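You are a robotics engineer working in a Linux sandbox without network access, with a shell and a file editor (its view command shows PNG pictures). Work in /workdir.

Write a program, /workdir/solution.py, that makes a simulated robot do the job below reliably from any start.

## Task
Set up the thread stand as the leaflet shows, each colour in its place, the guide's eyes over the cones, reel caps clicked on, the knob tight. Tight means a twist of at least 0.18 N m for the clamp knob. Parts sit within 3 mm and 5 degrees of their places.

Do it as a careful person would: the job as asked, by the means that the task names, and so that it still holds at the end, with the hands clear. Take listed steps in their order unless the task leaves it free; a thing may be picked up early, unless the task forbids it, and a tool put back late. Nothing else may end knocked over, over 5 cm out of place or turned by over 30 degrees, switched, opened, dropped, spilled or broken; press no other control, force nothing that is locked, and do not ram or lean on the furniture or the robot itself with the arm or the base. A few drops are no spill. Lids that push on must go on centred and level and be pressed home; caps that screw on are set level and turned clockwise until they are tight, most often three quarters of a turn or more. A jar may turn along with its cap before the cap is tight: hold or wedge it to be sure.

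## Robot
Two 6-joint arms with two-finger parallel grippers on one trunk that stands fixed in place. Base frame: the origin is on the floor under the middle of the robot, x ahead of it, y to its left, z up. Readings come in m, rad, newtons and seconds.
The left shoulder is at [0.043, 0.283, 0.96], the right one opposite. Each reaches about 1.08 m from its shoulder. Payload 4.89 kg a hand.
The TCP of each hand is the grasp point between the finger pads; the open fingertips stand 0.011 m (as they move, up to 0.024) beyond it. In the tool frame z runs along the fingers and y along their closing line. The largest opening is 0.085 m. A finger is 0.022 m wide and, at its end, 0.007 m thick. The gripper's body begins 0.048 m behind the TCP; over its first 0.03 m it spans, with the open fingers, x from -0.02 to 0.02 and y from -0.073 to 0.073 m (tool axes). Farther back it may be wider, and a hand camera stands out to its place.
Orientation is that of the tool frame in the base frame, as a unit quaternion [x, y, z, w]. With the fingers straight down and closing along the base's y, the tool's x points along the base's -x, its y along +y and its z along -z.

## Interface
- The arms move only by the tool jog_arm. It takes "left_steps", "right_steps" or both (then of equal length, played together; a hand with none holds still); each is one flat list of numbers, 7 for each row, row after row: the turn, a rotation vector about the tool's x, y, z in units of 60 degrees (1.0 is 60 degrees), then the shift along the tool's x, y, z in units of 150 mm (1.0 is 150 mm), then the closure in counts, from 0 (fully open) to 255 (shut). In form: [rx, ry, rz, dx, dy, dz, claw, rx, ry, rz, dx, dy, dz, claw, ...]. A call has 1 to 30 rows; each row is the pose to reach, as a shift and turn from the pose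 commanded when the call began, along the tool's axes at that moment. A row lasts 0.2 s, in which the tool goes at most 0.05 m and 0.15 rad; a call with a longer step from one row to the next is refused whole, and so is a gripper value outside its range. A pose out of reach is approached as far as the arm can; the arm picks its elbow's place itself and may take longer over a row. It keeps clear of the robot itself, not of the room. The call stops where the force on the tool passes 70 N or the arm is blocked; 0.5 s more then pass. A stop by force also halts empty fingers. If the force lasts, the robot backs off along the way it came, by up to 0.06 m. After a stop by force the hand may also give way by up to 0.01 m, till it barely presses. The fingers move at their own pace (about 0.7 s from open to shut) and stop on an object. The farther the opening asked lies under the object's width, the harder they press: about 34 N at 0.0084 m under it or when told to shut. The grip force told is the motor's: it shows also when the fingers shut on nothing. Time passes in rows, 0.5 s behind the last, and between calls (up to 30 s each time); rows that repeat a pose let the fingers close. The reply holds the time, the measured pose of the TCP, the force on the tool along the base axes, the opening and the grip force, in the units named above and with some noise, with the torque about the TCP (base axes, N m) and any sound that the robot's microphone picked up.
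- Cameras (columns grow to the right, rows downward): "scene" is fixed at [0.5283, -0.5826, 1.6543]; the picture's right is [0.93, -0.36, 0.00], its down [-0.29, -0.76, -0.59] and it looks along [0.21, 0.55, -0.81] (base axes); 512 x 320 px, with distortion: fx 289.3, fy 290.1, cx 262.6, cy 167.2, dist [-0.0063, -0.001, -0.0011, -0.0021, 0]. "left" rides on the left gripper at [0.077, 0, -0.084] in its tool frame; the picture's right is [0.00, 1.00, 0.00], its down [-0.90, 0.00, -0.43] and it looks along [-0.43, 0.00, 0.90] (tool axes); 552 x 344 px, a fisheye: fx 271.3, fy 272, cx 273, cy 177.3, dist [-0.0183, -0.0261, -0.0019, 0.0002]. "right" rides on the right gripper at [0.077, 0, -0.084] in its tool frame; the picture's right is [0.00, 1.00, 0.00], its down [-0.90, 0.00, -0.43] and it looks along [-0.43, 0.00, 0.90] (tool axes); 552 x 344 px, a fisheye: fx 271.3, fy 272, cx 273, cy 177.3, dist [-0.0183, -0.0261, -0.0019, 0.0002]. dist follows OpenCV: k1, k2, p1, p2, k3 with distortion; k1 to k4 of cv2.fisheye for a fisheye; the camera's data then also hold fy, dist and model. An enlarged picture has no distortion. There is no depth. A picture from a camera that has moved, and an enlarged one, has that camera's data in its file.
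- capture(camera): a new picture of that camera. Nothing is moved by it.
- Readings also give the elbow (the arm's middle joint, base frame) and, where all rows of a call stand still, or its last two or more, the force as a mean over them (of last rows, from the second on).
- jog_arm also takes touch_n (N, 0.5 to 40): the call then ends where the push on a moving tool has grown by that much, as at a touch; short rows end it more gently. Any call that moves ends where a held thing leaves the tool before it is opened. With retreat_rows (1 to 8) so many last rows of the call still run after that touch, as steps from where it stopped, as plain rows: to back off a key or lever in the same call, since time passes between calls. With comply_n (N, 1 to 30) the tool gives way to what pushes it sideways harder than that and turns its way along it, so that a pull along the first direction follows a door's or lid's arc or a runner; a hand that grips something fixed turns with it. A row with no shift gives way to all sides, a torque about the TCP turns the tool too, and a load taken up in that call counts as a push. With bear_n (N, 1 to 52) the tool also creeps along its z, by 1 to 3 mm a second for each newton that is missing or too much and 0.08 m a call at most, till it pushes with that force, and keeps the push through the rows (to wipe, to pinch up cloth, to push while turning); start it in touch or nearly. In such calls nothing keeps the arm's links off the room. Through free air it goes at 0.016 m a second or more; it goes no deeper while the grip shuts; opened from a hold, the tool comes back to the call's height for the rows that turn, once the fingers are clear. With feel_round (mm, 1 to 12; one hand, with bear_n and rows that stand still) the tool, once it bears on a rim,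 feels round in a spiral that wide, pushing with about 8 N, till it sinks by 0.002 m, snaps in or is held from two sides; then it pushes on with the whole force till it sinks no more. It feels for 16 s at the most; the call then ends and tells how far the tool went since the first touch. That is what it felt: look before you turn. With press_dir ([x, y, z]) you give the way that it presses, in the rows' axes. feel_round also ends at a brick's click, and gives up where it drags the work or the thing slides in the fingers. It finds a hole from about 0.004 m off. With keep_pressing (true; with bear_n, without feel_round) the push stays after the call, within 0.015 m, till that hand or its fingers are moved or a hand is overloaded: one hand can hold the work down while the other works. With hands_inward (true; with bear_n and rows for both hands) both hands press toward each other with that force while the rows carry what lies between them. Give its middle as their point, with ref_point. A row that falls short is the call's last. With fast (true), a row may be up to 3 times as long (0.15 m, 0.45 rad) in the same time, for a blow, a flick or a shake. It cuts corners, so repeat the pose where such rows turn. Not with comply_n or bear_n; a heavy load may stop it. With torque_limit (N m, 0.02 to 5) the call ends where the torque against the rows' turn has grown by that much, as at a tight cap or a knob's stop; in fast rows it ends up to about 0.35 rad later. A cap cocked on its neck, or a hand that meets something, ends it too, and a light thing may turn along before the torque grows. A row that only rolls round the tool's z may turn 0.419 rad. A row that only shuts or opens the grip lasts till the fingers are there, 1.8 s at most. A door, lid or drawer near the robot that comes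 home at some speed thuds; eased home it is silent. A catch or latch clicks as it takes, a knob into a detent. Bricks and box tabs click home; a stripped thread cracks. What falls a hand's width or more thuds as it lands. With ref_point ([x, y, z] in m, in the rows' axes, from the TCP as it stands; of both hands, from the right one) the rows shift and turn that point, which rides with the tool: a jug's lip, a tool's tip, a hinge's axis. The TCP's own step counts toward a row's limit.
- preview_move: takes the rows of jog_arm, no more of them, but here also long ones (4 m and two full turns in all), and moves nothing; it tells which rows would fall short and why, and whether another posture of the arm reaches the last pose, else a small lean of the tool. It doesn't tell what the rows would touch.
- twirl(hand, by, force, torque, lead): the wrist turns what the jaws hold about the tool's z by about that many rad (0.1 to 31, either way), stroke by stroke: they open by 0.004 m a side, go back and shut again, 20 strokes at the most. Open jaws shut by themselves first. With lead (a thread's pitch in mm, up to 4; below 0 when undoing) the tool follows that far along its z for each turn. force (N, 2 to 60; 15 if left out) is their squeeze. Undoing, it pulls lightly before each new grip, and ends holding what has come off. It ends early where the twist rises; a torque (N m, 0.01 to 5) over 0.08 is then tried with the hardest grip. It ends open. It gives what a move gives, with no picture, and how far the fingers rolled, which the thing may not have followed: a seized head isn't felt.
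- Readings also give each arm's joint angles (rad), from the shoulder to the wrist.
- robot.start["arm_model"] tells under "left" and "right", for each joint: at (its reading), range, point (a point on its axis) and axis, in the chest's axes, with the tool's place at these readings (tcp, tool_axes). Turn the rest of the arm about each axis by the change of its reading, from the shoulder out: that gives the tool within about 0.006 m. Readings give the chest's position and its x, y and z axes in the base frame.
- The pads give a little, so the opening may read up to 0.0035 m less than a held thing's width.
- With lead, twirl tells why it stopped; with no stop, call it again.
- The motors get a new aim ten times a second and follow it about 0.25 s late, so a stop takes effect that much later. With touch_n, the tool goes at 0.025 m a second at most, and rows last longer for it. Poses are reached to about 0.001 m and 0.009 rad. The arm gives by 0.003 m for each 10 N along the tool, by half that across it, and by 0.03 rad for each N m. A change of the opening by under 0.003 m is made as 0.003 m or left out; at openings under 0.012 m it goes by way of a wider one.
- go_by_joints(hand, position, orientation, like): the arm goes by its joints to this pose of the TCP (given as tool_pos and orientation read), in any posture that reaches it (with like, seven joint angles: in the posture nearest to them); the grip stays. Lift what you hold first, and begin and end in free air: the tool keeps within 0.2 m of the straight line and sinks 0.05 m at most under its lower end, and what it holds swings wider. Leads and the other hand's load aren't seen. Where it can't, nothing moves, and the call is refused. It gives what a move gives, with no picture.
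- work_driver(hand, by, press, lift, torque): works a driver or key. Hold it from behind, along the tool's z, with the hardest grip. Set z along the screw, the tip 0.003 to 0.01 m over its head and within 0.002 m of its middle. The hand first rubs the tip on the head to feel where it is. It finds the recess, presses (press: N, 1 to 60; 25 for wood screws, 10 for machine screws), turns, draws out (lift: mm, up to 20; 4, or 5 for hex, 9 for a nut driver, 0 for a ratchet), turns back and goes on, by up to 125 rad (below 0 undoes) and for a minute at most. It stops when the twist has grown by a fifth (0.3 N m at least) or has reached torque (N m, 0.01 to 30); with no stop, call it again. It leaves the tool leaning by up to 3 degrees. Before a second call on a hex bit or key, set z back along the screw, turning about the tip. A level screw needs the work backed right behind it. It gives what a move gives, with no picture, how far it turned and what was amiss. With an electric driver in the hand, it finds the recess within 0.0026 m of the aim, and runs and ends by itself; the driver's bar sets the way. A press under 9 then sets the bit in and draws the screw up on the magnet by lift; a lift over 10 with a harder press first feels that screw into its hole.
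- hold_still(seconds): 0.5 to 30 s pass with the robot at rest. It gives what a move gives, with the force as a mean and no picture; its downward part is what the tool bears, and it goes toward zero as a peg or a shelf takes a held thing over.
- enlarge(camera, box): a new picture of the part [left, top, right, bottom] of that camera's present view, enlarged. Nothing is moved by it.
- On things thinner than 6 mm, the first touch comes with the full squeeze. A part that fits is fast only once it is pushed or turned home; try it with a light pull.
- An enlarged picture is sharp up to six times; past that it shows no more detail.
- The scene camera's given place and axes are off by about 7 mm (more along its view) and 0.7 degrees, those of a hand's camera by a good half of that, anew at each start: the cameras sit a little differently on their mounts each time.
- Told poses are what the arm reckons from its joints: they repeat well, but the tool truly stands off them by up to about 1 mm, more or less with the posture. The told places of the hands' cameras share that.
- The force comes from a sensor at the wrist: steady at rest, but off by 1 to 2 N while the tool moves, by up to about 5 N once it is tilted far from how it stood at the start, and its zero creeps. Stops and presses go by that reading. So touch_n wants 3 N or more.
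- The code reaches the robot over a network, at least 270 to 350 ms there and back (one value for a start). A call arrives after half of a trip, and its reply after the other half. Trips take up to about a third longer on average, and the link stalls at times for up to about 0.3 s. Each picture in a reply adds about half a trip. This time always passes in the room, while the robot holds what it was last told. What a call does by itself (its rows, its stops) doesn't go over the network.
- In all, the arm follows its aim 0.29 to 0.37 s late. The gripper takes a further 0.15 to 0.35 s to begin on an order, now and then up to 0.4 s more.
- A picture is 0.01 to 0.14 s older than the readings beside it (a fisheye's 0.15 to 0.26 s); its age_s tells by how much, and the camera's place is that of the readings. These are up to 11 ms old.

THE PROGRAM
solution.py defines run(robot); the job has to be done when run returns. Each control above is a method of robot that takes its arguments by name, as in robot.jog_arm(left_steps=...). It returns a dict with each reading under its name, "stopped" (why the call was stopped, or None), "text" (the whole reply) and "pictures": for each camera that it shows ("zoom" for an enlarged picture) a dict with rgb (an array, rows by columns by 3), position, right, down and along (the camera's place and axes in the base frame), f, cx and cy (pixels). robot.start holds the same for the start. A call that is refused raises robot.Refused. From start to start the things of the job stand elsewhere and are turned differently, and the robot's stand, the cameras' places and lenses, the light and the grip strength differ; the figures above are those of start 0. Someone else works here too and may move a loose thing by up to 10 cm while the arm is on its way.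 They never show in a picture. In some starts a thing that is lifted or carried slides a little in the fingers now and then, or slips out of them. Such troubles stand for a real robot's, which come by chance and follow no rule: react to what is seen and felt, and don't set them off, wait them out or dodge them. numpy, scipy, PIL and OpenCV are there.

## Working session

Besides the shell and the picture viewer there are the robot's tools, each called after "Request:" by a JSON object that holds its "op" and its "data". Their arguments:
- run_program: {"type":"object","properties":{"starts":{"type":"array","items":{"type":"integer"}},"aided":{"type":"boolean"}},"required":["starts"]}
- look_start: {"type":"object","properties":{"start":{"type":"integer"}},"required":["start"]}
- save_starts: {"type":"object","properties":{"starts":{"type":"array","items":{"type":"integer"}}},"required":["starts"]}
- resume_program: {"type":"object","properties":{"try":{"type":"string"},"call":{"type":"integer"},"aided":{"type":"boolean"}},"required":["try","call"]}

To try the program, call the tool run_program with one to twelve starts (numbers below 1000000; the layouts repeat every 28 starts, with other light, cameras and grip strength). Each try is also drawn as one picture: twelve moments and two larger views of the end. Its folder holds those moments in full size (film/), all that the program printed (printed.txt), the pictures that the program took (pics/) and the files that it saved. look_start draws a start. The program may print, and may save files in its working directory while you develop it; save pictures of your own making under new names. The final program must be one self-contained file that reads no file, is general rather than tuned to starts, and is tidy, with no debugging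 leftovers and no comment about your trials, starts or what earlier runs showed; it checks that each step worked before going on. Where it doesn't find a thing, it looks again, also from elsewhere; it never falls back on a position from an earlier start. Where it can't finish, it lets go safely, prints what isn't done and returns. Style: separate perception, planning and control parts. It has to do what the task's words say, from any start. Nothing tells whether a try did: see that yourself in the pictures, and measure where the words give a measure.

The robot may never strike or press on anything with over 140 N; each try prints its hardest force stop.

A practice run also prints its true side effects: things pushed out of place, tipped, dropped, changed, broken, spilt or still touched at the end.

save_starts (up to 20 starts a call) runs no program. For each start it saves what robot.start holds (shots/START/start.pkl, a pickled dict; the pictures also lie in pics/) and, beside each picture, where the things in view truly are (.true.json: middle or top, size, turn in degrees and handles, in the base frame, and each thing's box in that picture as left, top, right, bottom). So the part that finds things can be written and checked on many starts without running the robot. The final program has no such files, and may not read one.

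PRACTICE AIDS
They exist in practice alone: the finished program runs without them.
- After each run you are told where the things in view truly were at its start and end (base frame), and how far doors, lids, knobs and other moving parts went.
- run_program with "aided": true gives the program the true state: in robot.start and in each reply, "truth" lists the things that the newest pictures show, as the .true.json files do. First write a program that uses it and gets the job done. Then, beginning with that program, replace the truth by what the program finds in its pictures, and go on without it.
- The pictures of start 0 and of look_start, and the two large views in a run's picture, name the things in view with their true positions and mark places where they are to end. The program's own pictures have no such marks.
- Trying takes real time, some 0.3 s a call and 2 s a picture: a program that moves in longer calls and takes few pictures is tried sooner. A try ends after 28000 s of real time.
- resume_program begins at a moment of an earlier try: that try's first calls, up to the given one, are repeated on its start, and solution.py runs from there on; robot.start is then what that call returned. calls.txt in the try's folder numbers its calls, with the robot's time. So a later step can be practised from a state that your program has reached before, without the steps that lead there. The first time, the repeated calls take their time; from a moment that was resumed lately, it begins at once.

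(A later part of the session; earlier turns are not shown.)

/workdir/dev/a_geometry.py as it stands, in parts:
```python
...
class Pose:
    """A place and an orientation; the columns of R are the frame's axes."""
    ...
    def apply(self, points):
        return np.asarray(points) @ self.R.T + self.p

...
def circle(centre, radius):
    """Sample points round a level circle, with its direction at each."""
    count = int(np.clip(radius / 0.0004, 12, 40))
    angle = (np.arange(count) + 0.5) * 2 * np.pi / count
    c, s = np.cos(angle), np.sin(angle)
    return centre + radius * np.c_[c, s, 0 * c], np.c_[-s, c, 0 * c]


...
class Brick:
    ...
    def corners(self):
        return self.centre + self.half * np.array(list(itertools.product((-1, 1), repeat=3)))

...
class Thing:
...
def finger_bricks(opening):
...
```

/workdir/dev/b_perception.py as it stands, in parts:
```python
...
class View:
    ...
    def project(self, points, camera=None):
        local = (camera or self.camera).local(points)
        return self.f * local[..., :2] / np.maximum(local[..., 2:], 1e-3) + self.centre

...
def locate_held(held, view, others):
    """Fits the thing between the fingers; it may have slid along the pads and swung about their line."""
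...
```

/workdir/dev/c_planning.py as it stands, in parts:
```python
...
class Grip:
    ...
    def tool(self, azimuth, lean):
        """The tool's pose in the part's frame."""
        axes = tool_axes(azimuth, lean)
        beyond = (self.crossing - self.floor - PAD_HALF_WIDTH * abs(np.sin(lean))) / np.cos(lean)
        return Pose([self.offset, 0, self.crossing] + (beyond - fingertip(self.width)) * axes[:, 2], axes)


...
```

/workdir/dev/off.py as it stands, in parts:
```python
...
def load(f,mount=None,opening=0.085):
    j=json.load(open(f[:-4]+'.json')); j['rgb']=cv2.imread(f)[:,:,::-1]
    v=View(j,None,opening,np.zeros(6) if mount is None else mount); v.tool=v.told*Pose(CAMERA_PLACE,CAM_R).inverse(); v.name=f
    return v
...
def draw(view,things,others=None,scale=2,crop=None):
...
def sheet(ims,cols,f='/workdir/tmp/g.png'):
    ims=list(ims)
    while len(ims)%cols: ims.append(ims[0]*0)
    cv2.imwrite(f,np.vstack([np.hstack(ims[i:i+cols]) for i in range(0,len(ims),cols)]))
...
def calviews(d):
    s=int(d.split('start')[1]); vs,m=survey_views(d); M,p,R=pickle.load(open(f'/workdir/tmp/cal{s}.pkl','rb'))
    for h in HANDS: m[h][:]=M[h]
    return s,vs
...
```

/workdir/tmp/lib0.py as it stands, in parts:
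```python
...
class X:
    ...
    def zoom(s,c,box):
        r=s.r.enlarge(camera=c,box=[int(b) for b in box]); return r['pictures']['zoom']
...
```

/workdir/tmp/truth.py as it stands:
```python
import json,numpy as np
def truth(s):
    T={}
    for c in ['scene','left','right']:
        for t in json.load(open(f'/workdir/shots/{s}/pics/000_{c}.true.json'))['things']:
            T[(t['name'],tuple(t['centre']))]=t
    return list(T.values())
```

```bash
cd /workdir && grep -v "^  jog\|^  view\|^left_\|^right_\|^chest\|^t:\|^    " runs/012_start0/log.txt | cut -c1-230 | head -120
```

```text
rough 0.90382975 [0.7966 0.0322 0.7366] -86.16375137489112
calibrated 0.90 [0.7998 0.0332 0.7407] -86.1 [ 2.5  5.7 -5.9 -1.1  7.2 -6.8] [-1.7 -0.8  4.3 -6.  -2.8  2.4]
== mast right 14.999999999999998 0.7819567845398426 Grip(width=0.016, floor=0.148, crossing=0.168, azimuths=(1.5707963267948966, -1.5707963267948966), offset=0.0, cost=0.3)
take mast sup 0.86 n 96 shift [1.1 0.1 0.4] turn [-0.1 -0.1  0.1] doubt [ 0.9  0.3  0.7  1.6  4.3 15.5]
held mast sup 0.86 n 72 shift [-0.  -0.8  0.1] turn [ 0. -0.  0.] doubt [ 0.7  0.8  0.1  2.6  7.4 14.8] in tool [ 0.1 -0.8 -0.1]
base sup 0.92 n 127 shift [ 0.6  0.1 -0.3] turn [0. 0. 0.] doubt [0.1 0.1 0.2 0.  0.  1.3]
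mast right 15 touched True foot-seat [-0.1  0.1  0.9] F [ 0.1 -1.8  0.8] open 0.0160
   pressed True foot-seat [-0.2  0.1  0.9] F [ 0.2 -2.1  1.4] []
right joints allow a turn about the tool's z of: [2.618, -3.316]
stopped in row 6 (right hand): the force on the tool changed by as much as was asked; the commanded pose now lies on the row's line, as far along as the tool got
check sup 0.89 n 99 shift [0.  0.1 0.9] turn [-0.1 -0.1  0.3] doubt [ 0.9  0.3  1.4  1.9  7.4 15.6]
== holder left 0.0 0.6675342448028945 Grip(width=0.022, floor=0.0365, crossing=0.047, azimuths=None, offset=0.0, cost=0.0)
take holder sup 0.78 n 109 shift [ 0.3 -0.1 -0.4] turn [0. 0. 0.] doubt [0.2 0.1 0.3 0.  0.  0. ]
held holder sup 0.84 n 58 shift [ 0.3 -1.7 -2. ] turn [-0.2  0.3  0. ] doubt [0.4 0.6 0.2 5.1 8.  8.1] in tool [-0.8 -1.5  2. ]
base sup 0.85 n 120 shift [-0.9 -0.6  0.6] turn [0. 0. 0.] doubt [0.1 0.1 0.2 0.  0.  1.3]
holder left 0 touched True foot-seat [-0.3  0.6 65.8] F [ 0.5  0.6 -0.8] open 0.0207
   felt: foot-seat [-0.3  1.8 -1.7] F [ 0.7 -0.2  0. ]
left joints allow a turn about the tool's z of: [2.967, -3.142]
the left tool went since the first touch: [0.0007, 0.0004, -0.0006]
stopped in row 4 (left hand): it sank and bears again, or is held from two sides; the commanded pose is now the measured one
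   pressed True foot-seat [-0.1  1.6 -1.7] F [ 0.7 -0.1  0. ] []
left joints allow a turn about the tool's z of: [2.967, -3.142]
stopped in row 5 (left hand): the force on the tool changed by as much as was asked; the commanded pose now lies on the row's line, as far along as the tool got
check sup 0.92 n 107 shift [0.9 0.6 0.4] turn [-0.3 -0.7  0. ] doubt [0.2 0.1 0.6 3.9 5.2 0. ]
== holder left -5.0 0.7413342389039731 Grip(width=0.022, floor=0.0365, crossing=0.047, azimuths=None, offset=0.0, cost=0.0)
take holder sup 0.85 n 107 shift [ 0.4  0.1 -0.3] turn [0. 0. 0.] doubt [0.1 0.1 0.4 0.  0.  0. ]
held holder sup 0.83 n 55 shift [-2.7 -2.2 -2.7] turn [-0.2  0.3  0. ] doubt [ 0.7  0.9  0.3  6.   8.  11.8] in tool [-3.7 -0.3  2.4]
base sup 0.79 n 114 shift [-0.5  0.4  0.4] turn [0. 0. 0.] doubt [0.1 0.2 0.3 0.  0.  1.4]
holder left -5 touched False foot-seat [ 0.3  0.4 -3.1] F [0.4 1.2 2.7] open 0.0207
   pressed True foot-seat [ 0.4  0.4 -3.1] F [ 1.2  1.  -0.1] []
left joints allow a turn about the tool's z of: [0.873, -5.061]
stopped in row 5 (left hand): the force on the tool changed by as much as was asked; the commanded pose now lies on the row's line, as far along as the tool got
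check sup 0.73 n 100 shift [1.1 0.9 0. ] turn [ 0.3 -0.1 -0. ] doubt [0.2 0.2 0.7 6.6 5.8 0. ]
== holder left 5.0 0.7079618590643071 Grip(width=0.022, floor=0.0365, crossing=0.047, azimuths=None, offset=0.0, cost=0.0)
take holder sup 0.77 n 109 shift [ 0.3 -0.1 -0.4] turn [0. 0. 0.] doubt [0.2 0.1 0.3 0.  0.  0. ]
held holder sup 0.86 n 66 shift [-0.5 -1.3  0.5] turn [-0.6 -0.4 -0. ] doubt [0.4 0.5 0.2 4.9 8.  7.3] in tool [ 0.1 -1.4 -0.5]
base sup 0.87 n 96 shift [ 0.3 -0.2 -0. ] turn [ 0.  0. -0.] doubt [0.1 0.2 0.2 0.  0.  1.3]
holder left 5 touched True foot-seat [-0.5 -0.1  7.5] F [ 1.4  1.3 -0.9] open 0.0221
   felt: foot-seat [-1.5  2.  -0.1] F [-11.2  -3.8   7.5]
left joints allow a turn about the tool's z of: [3.142, -2.967]
the left tool went since the first touch: [0.0024, 0.0026, -0.0006]
   pressed True foot-seat [-1.3  2.1 -0.1] F [-3.   1.5  2.1] []
left joints allow a turn about the tool's z of: [3.142, -2.967]
stopped in row 5 (left hand): the force on the tool changed by as much as was asked; the commanded pose now lies on the row's line, as far along as the tool got
check sup 0.85 n 107 shift [2.6 1.9 0.8] turn [-0.2 -0.7 -0. ] doubt [0.3 0.1 0.5 3.9 5.5 0. ]
== red cone left 0.0 9.926553416341369e-05 Grip(width=0.024, floor=0.098, crossing=0.109, azimuths=None, offset=0.0, cost=0.0)
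take red cone sup 0.93 n 115 shift [0.7 0.4 0.8] turn [0. 0. 0.] doubt [0.2 0.1 0.4 0.  0.  0. ]
held red cone sup 0.85 n 87 shift [ 1.3 -1.   2.9] turn [ 0.  -1.3  0. ] doubt [0.4 0.5 0.1 2.4 8.  3.8] in tool [-1.5 -0.6 -2.9]
base sup 0.83 n 141 shift [ 0.6  1.7 -0.2] turn [0.  0.  0.3] doubt [0.1 0.2 0.3 0.  0.  1.4]
red cone left 0 touched True foot-seat [-0.1  0.7  3.4] F [0.8 0.4 0.5] open 0.0241
   pressed True foot-seat [-0.   0.7  3.3] F [0.2 0.5 0.8] []
left joints allow a turn about the tool's z of: [2.967, -3.142]
stopped in row 5 (left hand): the force on the tool changed by as much as was asked; the commanded pose now lies on the row's line, as far along as the tool got
check sup 0.98 n 115 shift [0.3 0.1 0.9] turn [-0.2 -0.7 -0. ] doubt [0.3 0.2 0.6 2.4 3.6 0. ]
== yellow cone left 10.0 0.12809926512981484 Grip(width=0.024, floor=0.098, crossing=0.109, azimuths=None, offset=0.0, cost=0.0)
take yellow cone sup 0.91 n 119 shift [1.  0.6 0.5] turn [0. 0. 0.] doubt [0.2 0.1 0.3 0.  0.  0. ]
held yellow cone sup 0.82 n 93 shift [ 2.  -1.3  1.5] turn [-0.3 -1.5 -0. ] doubt [0.4 0.5 0.2 2.8 7.9 4.3] in tool [-2.4 -1.1 -1.1]
base sup 0.93 n 115 shift [0.4 0.2 0.3] turn [0.  0.  0.1] doubt [0.1 0.1 0.3 0.  0.  1.2]
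yellow cone left 10 touched True foot-seat [0.2 1.1 1.6] F [1.6 0.6 0.8] open 0.0235
   pressed True foot-seat [0.5 0.9 1.6] F [0.6 0.3 1.7] []
left joints allow a turn about the tool's z of: [3.142, -2.793]
stopped in row 6 (left hand): the force on the tool changed by as much as was asked; the commanded pose now lies on the row's line, as far along as the tool got
check sup 0.94 n 119 shift [0.5 0.  0.6] turn [-0.1 -1.  -0. ] doubt [0.3 0.2 0.6 2.2 4.  0. ]
== blue cone left 10.0 0.12759323071082776 Grip(width=0.024, floor=0.098, crossing=0.109, azimuths=None, offset=0.0, cost=0.0)
take blue cone sup 0.89 n 119 shift [-0.4 -0.1  0.5] turn [0. 0. 0.] doubt [0.3 0.1 0.3 0.  0.  0. ]
held blue cone sup 0.85 n 91 shift [ 2.8 -2.2  1.4] turn [-0.6 -1.9 -0. ] doubt [0.4 0.6 0.1 2.7 7.9 4.2] in tool [-3.6 -0.8 -0.7]
base sup 0.89 n 72 shift [-0.2 -0.3  0. ] turn [0. 0. 0.] doubt [0.1 0.2 0.3 0.  0.  1.7]
blue cone left 10 touched True foot-seat [0.5 1.8 2.8] F [0.2 0.1 0.4] open 0.0235
   pressed True foot-seat [0.5 1.6 2.8] F [ 1.5 -0.6  0.7] []
left joints allow a turn about the tool's z of: [2.967, -2.967]
stopped in row 6 (left hand): the force on the tool changed by as much as was asked; the commanded pose now lies on the row's line, as far along as the tool got
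check sup 0.96 n 118 shift [ 1.6 -0.3  0.2] turn [-0.7 -1.1  0. ] doubt [0.3 0.2 0.6 2.7 3.8 0. ]
== green reel right 5.0 0.1269004441227245 Grip(width=0.03, floor=0.035, crossing=0.048, azimuths=None, offset=0.0, cost=0.0)
take green reel sup 0.89 n 88 shift [ 1.5 -0.5 -1. ] turn [0. 0. 0.] doubt [0.2 0.1 0.3 0.  0.  0. ]
held green reel sup 0.93 n 57 shift [-0.8 -0.4  0.2] turn [-0.   0.4  0. ] doubt [0.3 0.4 0.2 4.7 8.  4.6] in tool [ 0.6 -0.7 -0.3]
base sup 0.95 n 77 shift [ 0.6  1.1 -0.8] turn [0.  0.  0.1] doubt [0.2 0.2 0.3 0.  0.  1.7]
green reel right 5 touched True foot-seat [ 0.4  0.7 -0.8] F [ 0.7 -0.7  1. ] open 0.0300
   pressed True foot-seat [ 0.4  0.7 -0.8] F [ 0.3 -1.   0.9] []
right joints allow a turn about the tool's z of: [1.92, -4.014]
stopped in row 5 (right hand): the force on the tool changed by as much as was asked; the commanded pose now lies on the row's line, as far along as the tool got
check sup 1.00 n 87 shift [ 0.7 -0.3  1.8] turn [-1.3 -2.6 -0. ] doubt [0.3 0.2 0.5 4.1 5.1 0. ]
== purple reel right 0.0 2.5597938691065525 Grip(width=0.03, floor=0.035, crossing=0.048, azimuths=None, offset=0.0, cost=0.0)
take purple reel sup 0.85 n 85 shift [ 1.4 -0.2 -1.2] turn [0. 0. 0.] doubt [0.2 0.1 0.4 0.  0.  0. ]
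held purple reel sup 1.00 n 54 shift [-0.5 -0.8  3. ] turn [ 0.1 -2.9  0. ] doubt [0.3 0.4 0.1 4.2 8.  4.4] in tool [ 0.5 -0.7 -3. ]
base sup 0.98 n 69 shift [ 0.2 -0.2 -0.1] turn [0. 0. 0.] doubt [0.1 0.2 0.2 0.  0.  1.5]
purple reel right 0 touched True foot-seat [ 0.3 -1.   2.4] F [-0.6 -0.6  0.7] open 0.0297
   pressed True foot-seat [ 0.2 -0.9  2.4] F [-0.2 -0.4  0.9] []
right joints allow a turn about the tool's z of: [2.618, -3.316]
stopped in row 5 (right hand): the force on the tool changed by as much as was asked; the commanded pose now lies on the row's line, as far along as the tool got
check sup 0.98 n 84 shift [0.8 0.  0.8] turn [ 0.1 -2.  -0. ] doubt [0.3 0.2 0.6 3.9 5.2 0. ]
== cap right 0.0 1.5843331487427788 Grip(width=0.015, floor=0.0037, crossing=0.014, azimuths=None, offset=0.0, cost=0.0)
take cap sup 0.79 n 80 shift [-0.3 -0.4 -0.4] turn [0. 0. 0.] doubt [0.2 0.1 0.5 0.  0.  0. ]
held cap sup 0.93 n 18 shift [ 2.7 -0.6 -3.5] turn [-0.2 -1.5 -0. ] doubt [ 0.7  1.   0.3  8.   8.  22.8] in tool [-2.7 -0.3  3.6]
base sup 0.98 n 52 shift [-0.1  0.1 -0.4] turn [0. 0. 0.] doubt [0.2 0.2 0.3 0.  0.  1.8]
cap right 0 touched True foot-seat [-0.2  2.1  6.6] F [ 0.5 -0.9  0.2] open 0.0148
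   felt: foot-seat [ 0.3  3.3 -3. ] F [ 1.3 -1.3  1.4]
right joints allow a turn about the tool's z of: [2.443, -3.665]
the right tool went since the first touch: [0.001, -0.0002, -0.0091]
heard: snap
stopped in row 4 (right hand): it sank and bears again, or is held from two sides; the commanded pose is now the measured one
   pressed True foot-seat [ 0.2  3.3 -3. ] F [ 0.  -1.5  1.3] []
right joints allow a turn about the tool's z of: [2.443, -3.665]
stopped in row 8 (right hand): the force on the tool changed by as much as was asked; the commanded pose now lies on the row's line, as far along as the tool got
check sup 0.88 n 81 shift [ 0.9 -0.1 -0.2] turn [ 0.1 -1.  -0. ] doubt [ 0.4  0.1  0.8 11.9 12.6  0. ]
== cap right 0.0 1.5822728914572635 Grip(width=0.015, floor=0.0037, crossing=0.014, azimuths=None, offset=0.0, cost=0.0)
take cap sup 0.73 n 82 shift [ 0.7  0.3 -0.8] turn [0. 0. 0.] doubt [0.1 0.2 0.5 0.  0.  0. ]
held cap sup 0.91 n 20 shift [ 1.3 -0.3 -3.3] turn [ 0.8  7.7 -0. ] doubt [ 0.6  0.9  0.4  8.   8.  24.6] in tool [-1.4 -0.1  3.3]
base sup 1.00 n 60 shift [-0.3  0.2  0.2] turn [0. 0. 0.] doubt [0.1 0.2 0.2 0.  0.  1.5]
cap right 0 touched True foot-seat [0.1 1.6 5.8] F [ 1.8 -1.3  0.3] open 0.0148
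   felt: foot-seat [ 0.2  3.5 -3. ] F [ 0.5 -1.7  1.7]
right joints allow a turn about the tool's z of: [2.443, -3.665]
the right tool went since the first touch: [0.0024, -0.0004, -0.0089]
heard: snap
stopped in row 4 (right hand): it sank and bears again, or is held from two sides; the commanded pose is now the measured one
   pressed True foot-seat [ 0.2  3.6 -2.9] F [ 0.4 -0.8  1.4] []
right joints allow a turn about the tool's z of: [2.443, -3.665]
stopped in row 8 (right hand): the force on the tool changed by as much as was asked; the commanded pose now lies on the row's line, as far along as the tool got
check sup 0.78 n 76 shift [ 0.6 -0.2  0.6] turn [ 0.2 -0.5  0. ] doubt [ 0.5  0.1  0.8 12.3 14.   0. ]
== cushion right 14.999999999999998 0.28763002245085256 Grip(width=0.04, floor=0.01, crossing=0.021, azimuths=None, offset=0.0, cost=0.0)
take cushion sup 0.48 n 67 shift [ 2.7  0.5 -0.7] turn [0. 0. 0.] doubt [0.3 0.1 0.4 0.  0.  0. ]
```

View /workdir/runs/012_start0/film.png

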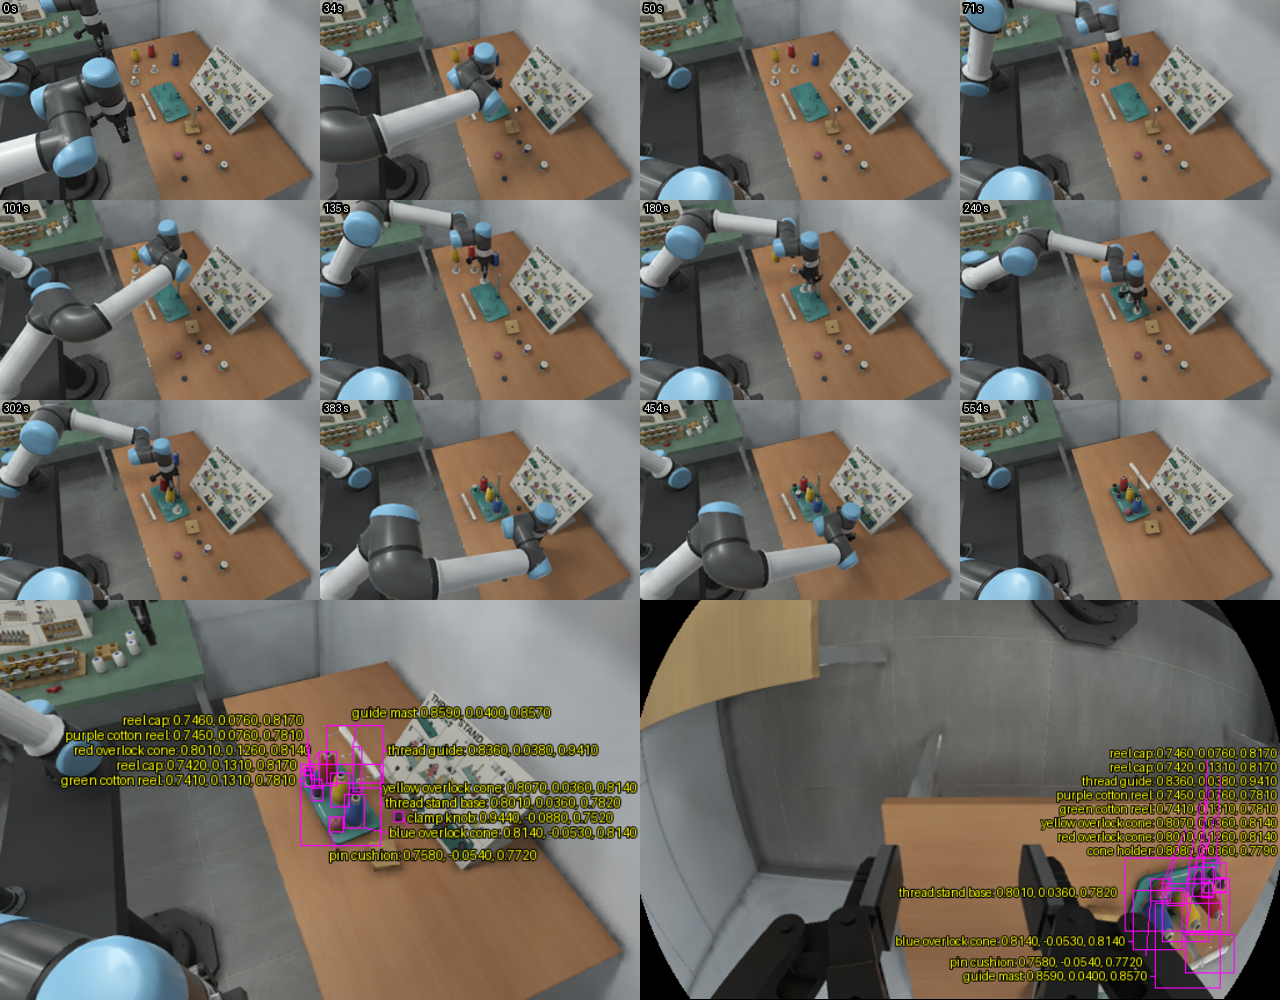

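```bash
cd /workdir && grep -n -A42 "^== mast" runs/012_start2/log.txt | grep -v "^[0-9]*-left_\|^[0-9]*-right_\|chest" | cut -c1-260; tail -8 runs/012_start2/log.txt | cut -c1-260; cat >> dev/off.py <<'EOF'
def runviews(d):
    F=sorted(glob.glob(d+'/pics/*zoom.png')); V=pickle.load(open(d+'/views.pkl','rb')); out=[]
    F=F[len(F)-len(V):] if len(F)>len(V) else F
    for f,r in zip(F,V):
        v=load(f,r['mount'].copy(),r['opening']); v.tool=Pose(*r['tool']); v.hand=r['hand']
        v.things=[Thing(k,Pose(p,R)) for k,p,R in r['things']]
        v.held=r['held'] and Thing(r['held'][0],Pose(*r['held'][1:])); out.append(v)
    return out
EOF
cat > tmp/t7.py <<'EOF'
exec(open('/workdir/dev/off.py').read())
vs=[v for v in runviews(sys.argv[1]) if v.held]; ims=[]
for v in [vs[int(i)] for i in sys.argv[2:]]:
    f=locate_held(v.held,v,v.things); T=v.things+[Thing(v.held.kind,f.pose)]
    ims.append(draw(v,[t for t in T if t.kind in('base',v.held.kind,'mast')],T,scale=1.25)[::-1,::-1])
sheet(ims,3)
EOF
python tmp/t7.py runs/012_start0 0 1 4 7 9 12
```

```text
63:== mast right 0.0 0.032606771269240525 Grip(width=0.01, floor=0.148, crossing=0.168, azimuths=(0, 3.141592653589793), offset=0.0, cost=0.0)
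64-  jog left 20 {} None p [0.42   0.4998 1.1196] off [ 0.  -0.2 -0.4] F [ 0.1  0.5 -0.2] M [-0.07 -0.01  0.01] open 0.0851 
65-  jog right 18 {} None p [ 0.8663 -0.2762  0.9951] off [-0.0237 -0.1125 -0.1155] F [-0.7  0.2  0.8] M [-0.04 -0.11 -0.02] open 0.0260 
66-  view 12 t 92.2
67-take mast sup 0.92 n 118 shift [1.2 1.  0.8] turn [-0.1 -0.   0.4] doubt [0.2 0.9 0.9 4.4 1.2 8.2]
68-  jog right 2 {} None p [ 0.8672 -0.2758  0.9839] off [-0.2635 -0.8805 -0.1332] F [-1.   0.6  1.2] M [-0.07 -0.14  0.  ] open 0.0260 
69-  jog right 13 {'touch_n': 4.0} None p [ 0.8673 -0.2748  0.919 ] off [-0.1635  0.1195 -0.0332] F [-0.5  0.3  0.4] M [-0.04 -0.07 -0.01] open 0.0260 
70-  jog right 1 {} None p [ 0.8674 -0.2748  0.9189] off [-0.0635  0.1195 -0.1332] F [-0.5  0.2  0.9] M [-0.03 -0.08  0.  ] open 0.0099 
71-  jog right 5 {} None p [ 0.8672 -0.2748  0.9594] off [-0.2635  0.1195  0.3668] F [-1.   0.3 -0.8] M [-0.04 -0.16 -0.02] open 0.0099 
72-  jog right 17 {} None p [0.7048 0.0156 0.9696] off [ 0.017  -0.2187  0.3264] F [-0.3  0.4 -0.2] M [-0.04 -0.05  0.  ] open 0.0099 
73-  view 13 t 106.3
74-held mast sup 0.92 n 58 shift [ 0.1  0.1 -0.5] turn [-0.3  0.1  0.2] doubt [ 1.   1.4  0.1  1.7  7.2 15.6] in tool [-0.1 -0.1  0.5]
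75-base sup 0.93 n 157 shift [ 0.  -0.2  0. ] turn [0. 0. 0.] doubt [0.1 0.1 0.3 0.  0.  1.4]
76-  jog right 2 {} None p [0.7043 0.0142 0.9596] off [-0.0653 -0.6325  0.0013] F [-1.3 -0.1 -0.1] M [ 0.   -0.19  0.01] open 0.0099 
77-  jog right 10 {'touch_n': 5.0} stopped in row 4 (right hand): the force on the tool changed by as much as was asked; the commanded pose now lies on the row's line, as far along as the tool got p [0.704  0.0142 0.9548] off [-0.3653 -0.6325 40.2013] F [-0.7 
78-mast right 0 touched True foot-seat [-1.2  0.2 28.2] F [-0.7  0.6  1.5] open 0.0099
79-  jog right 4 {'bear_n': 10, 'feel_round': 4, 'press_dir': [5.601097815171794e-05, 0.0056571087933234895, 0.9999839968633848]} None p [0.7043 0.0147 0.9526] off [ 0.3  0.5 -2.2] F [-0.6  0.3  7.6] M [ 0.   -0.16 -0.02] open 0.0099 
80-   felt: foot-seat [ 0.3 -0.1 26. ] F [-0.6  0.3  7.6]
81-t: 127.8
100-right joints allow a turn about the tool's z of: [4.189, -1.92]
101-the right tool went since the first touch: [0.0, 0.0004, -0.0021]
104-  jog right 8 {'touch_n': 10} stopped in row 5 (right hand): the force on the tool changed by as much as was asked; the commanded pose now lies on the row's line, as far along as the tool got p [0.7044 0.0151 0.9516] off [ 0.1  0.4 14. ] F [ 0.  -0.1 -0.2]
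105-   pressed True foot-seat [ 1.  -0.9 25. ] F [ 0.  -0.1 -0.2] []
  view 17 t 183.7
check sup 0.95 n 107 shift [-1.5  0.2  0.1] turn [-0.3 -0.6  0. ] doubt [0.2 0.1 0.5 3.6 4.6 0. ]
== holder left -5.0 0.7098004610121832 Grip(width=0.022, floor=0.0365, crossing=0.047, azimuths=None, offset=0.0, cost=0.0)
  jog left 22 {} None p [0.7053 0.2105 0.8367] off [ 0.9072 -0.1615 -0.0271] F [-0.1  0.5  0.3] M [-0.06 -0.03  0.02] open 0.0385 
  view 18 t 190.8
take holder sup 0.86 n 109 shift [ 0.3  3.1 -0.4] turn [0. 0. 0.] doubt [0.1 0.1 0.3 0.  0.  0. ]
  jog left 2 {} None p [0.7047 0.2129 0.8259] off [-0.0168 -0.8985  1.5309] F [0.3 0.  4.5] M [-0.24  0.02  0.03] open 0.0387 
  jog left 5 {'touch_n': 4.0} stopped in row 2 (left hand): the force on the tool changed by as much as was asked; the commanded pose now lies on the row's line, as far along as the tool got p [0.7052 0.2128 0.826 ] off [ 0.4832 -0.9985 23.6309] F [-0.3  0.4  
```

View /workdir/tmp/g.png

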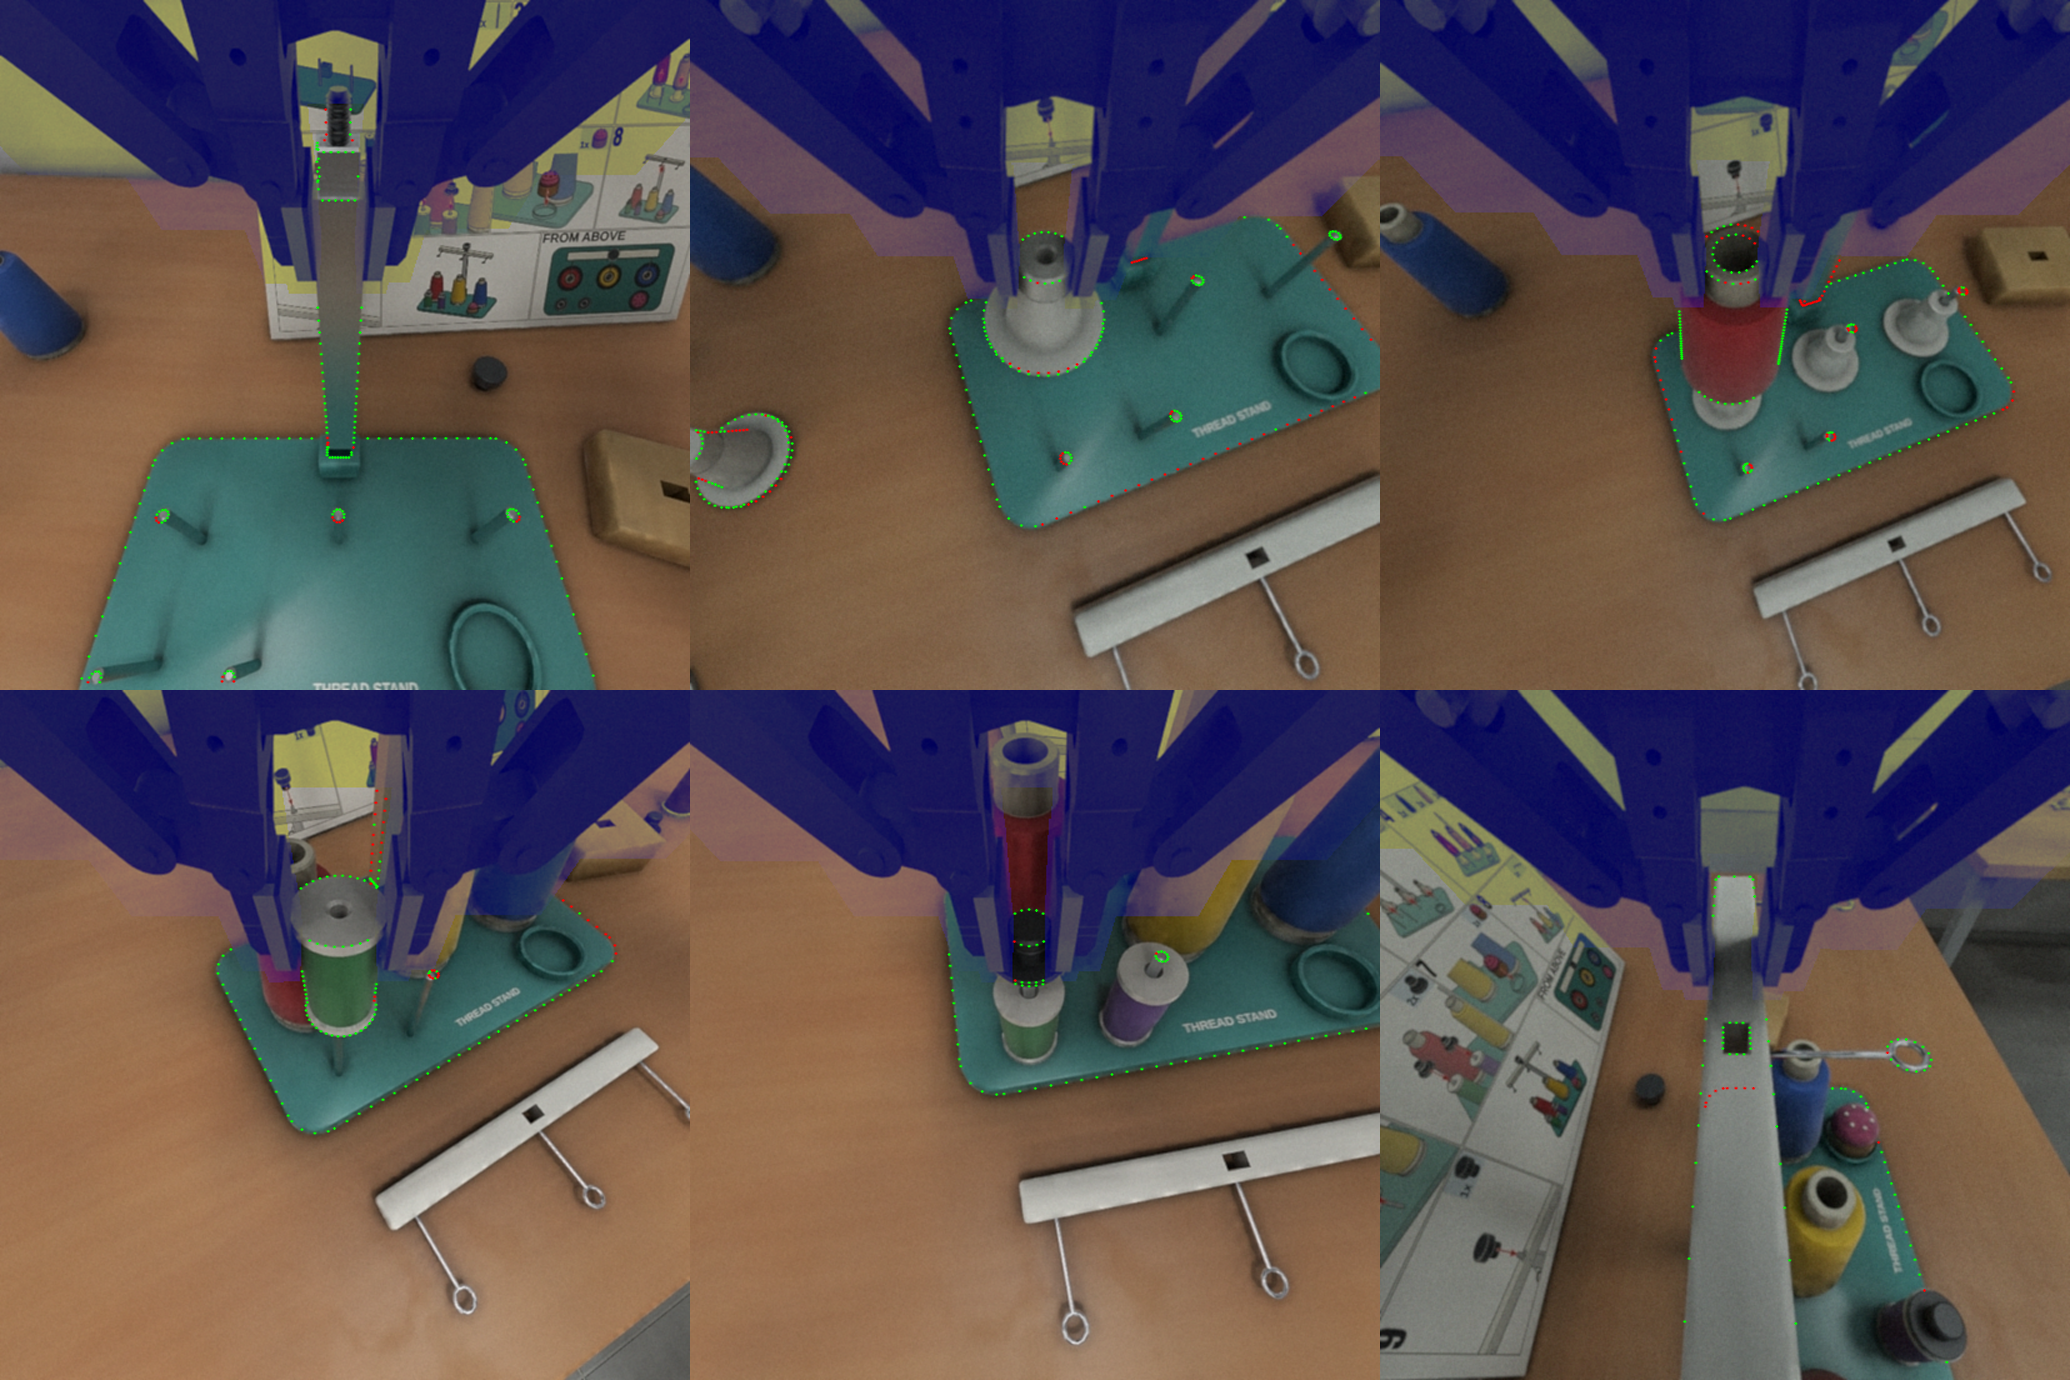

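```bash
cd /workdir && cat > tmp/t8.py <<'EOF'
exec(open('/workdir/dev/off.py').read())
ims=[]
for d,i in (('runs/011_start4',0),('runs/011_start4',5),('runs/011_start7',4)):
    s,vs=calviews(d); v=vs[i]
    im=np.clip((v.rgb[:,:,::-1]**0.6)*255,0,255).astype(np.uint8); S=4
    im=cv2.resize(im,None,fx=S,fy=S,interpolation=cv2.INTER_CUBIC)
    for b in finger_bricks(0.085)[0:2]+finger_bricks(0.085)[5:7]:
        for u in v.project(v.tool.apply(b.corners())): cv2.circle(im,tuple(np.round((u+.5)*S-.5).astype(int)),3,(0,255,255),-1)
    im=im[::-1,::-1]
    y0=20 if i==0 else 0
    ims+= [im[y0*S:(y0+200)*S,:200*S].copy(),im[y0*S:(y0+200)*S,-200*S:].copy()]
sheet([ims[0],ims[1],ims[2],ims[3]],2)
EOF
python tmp/t8.py
```

```text
(no output)
```

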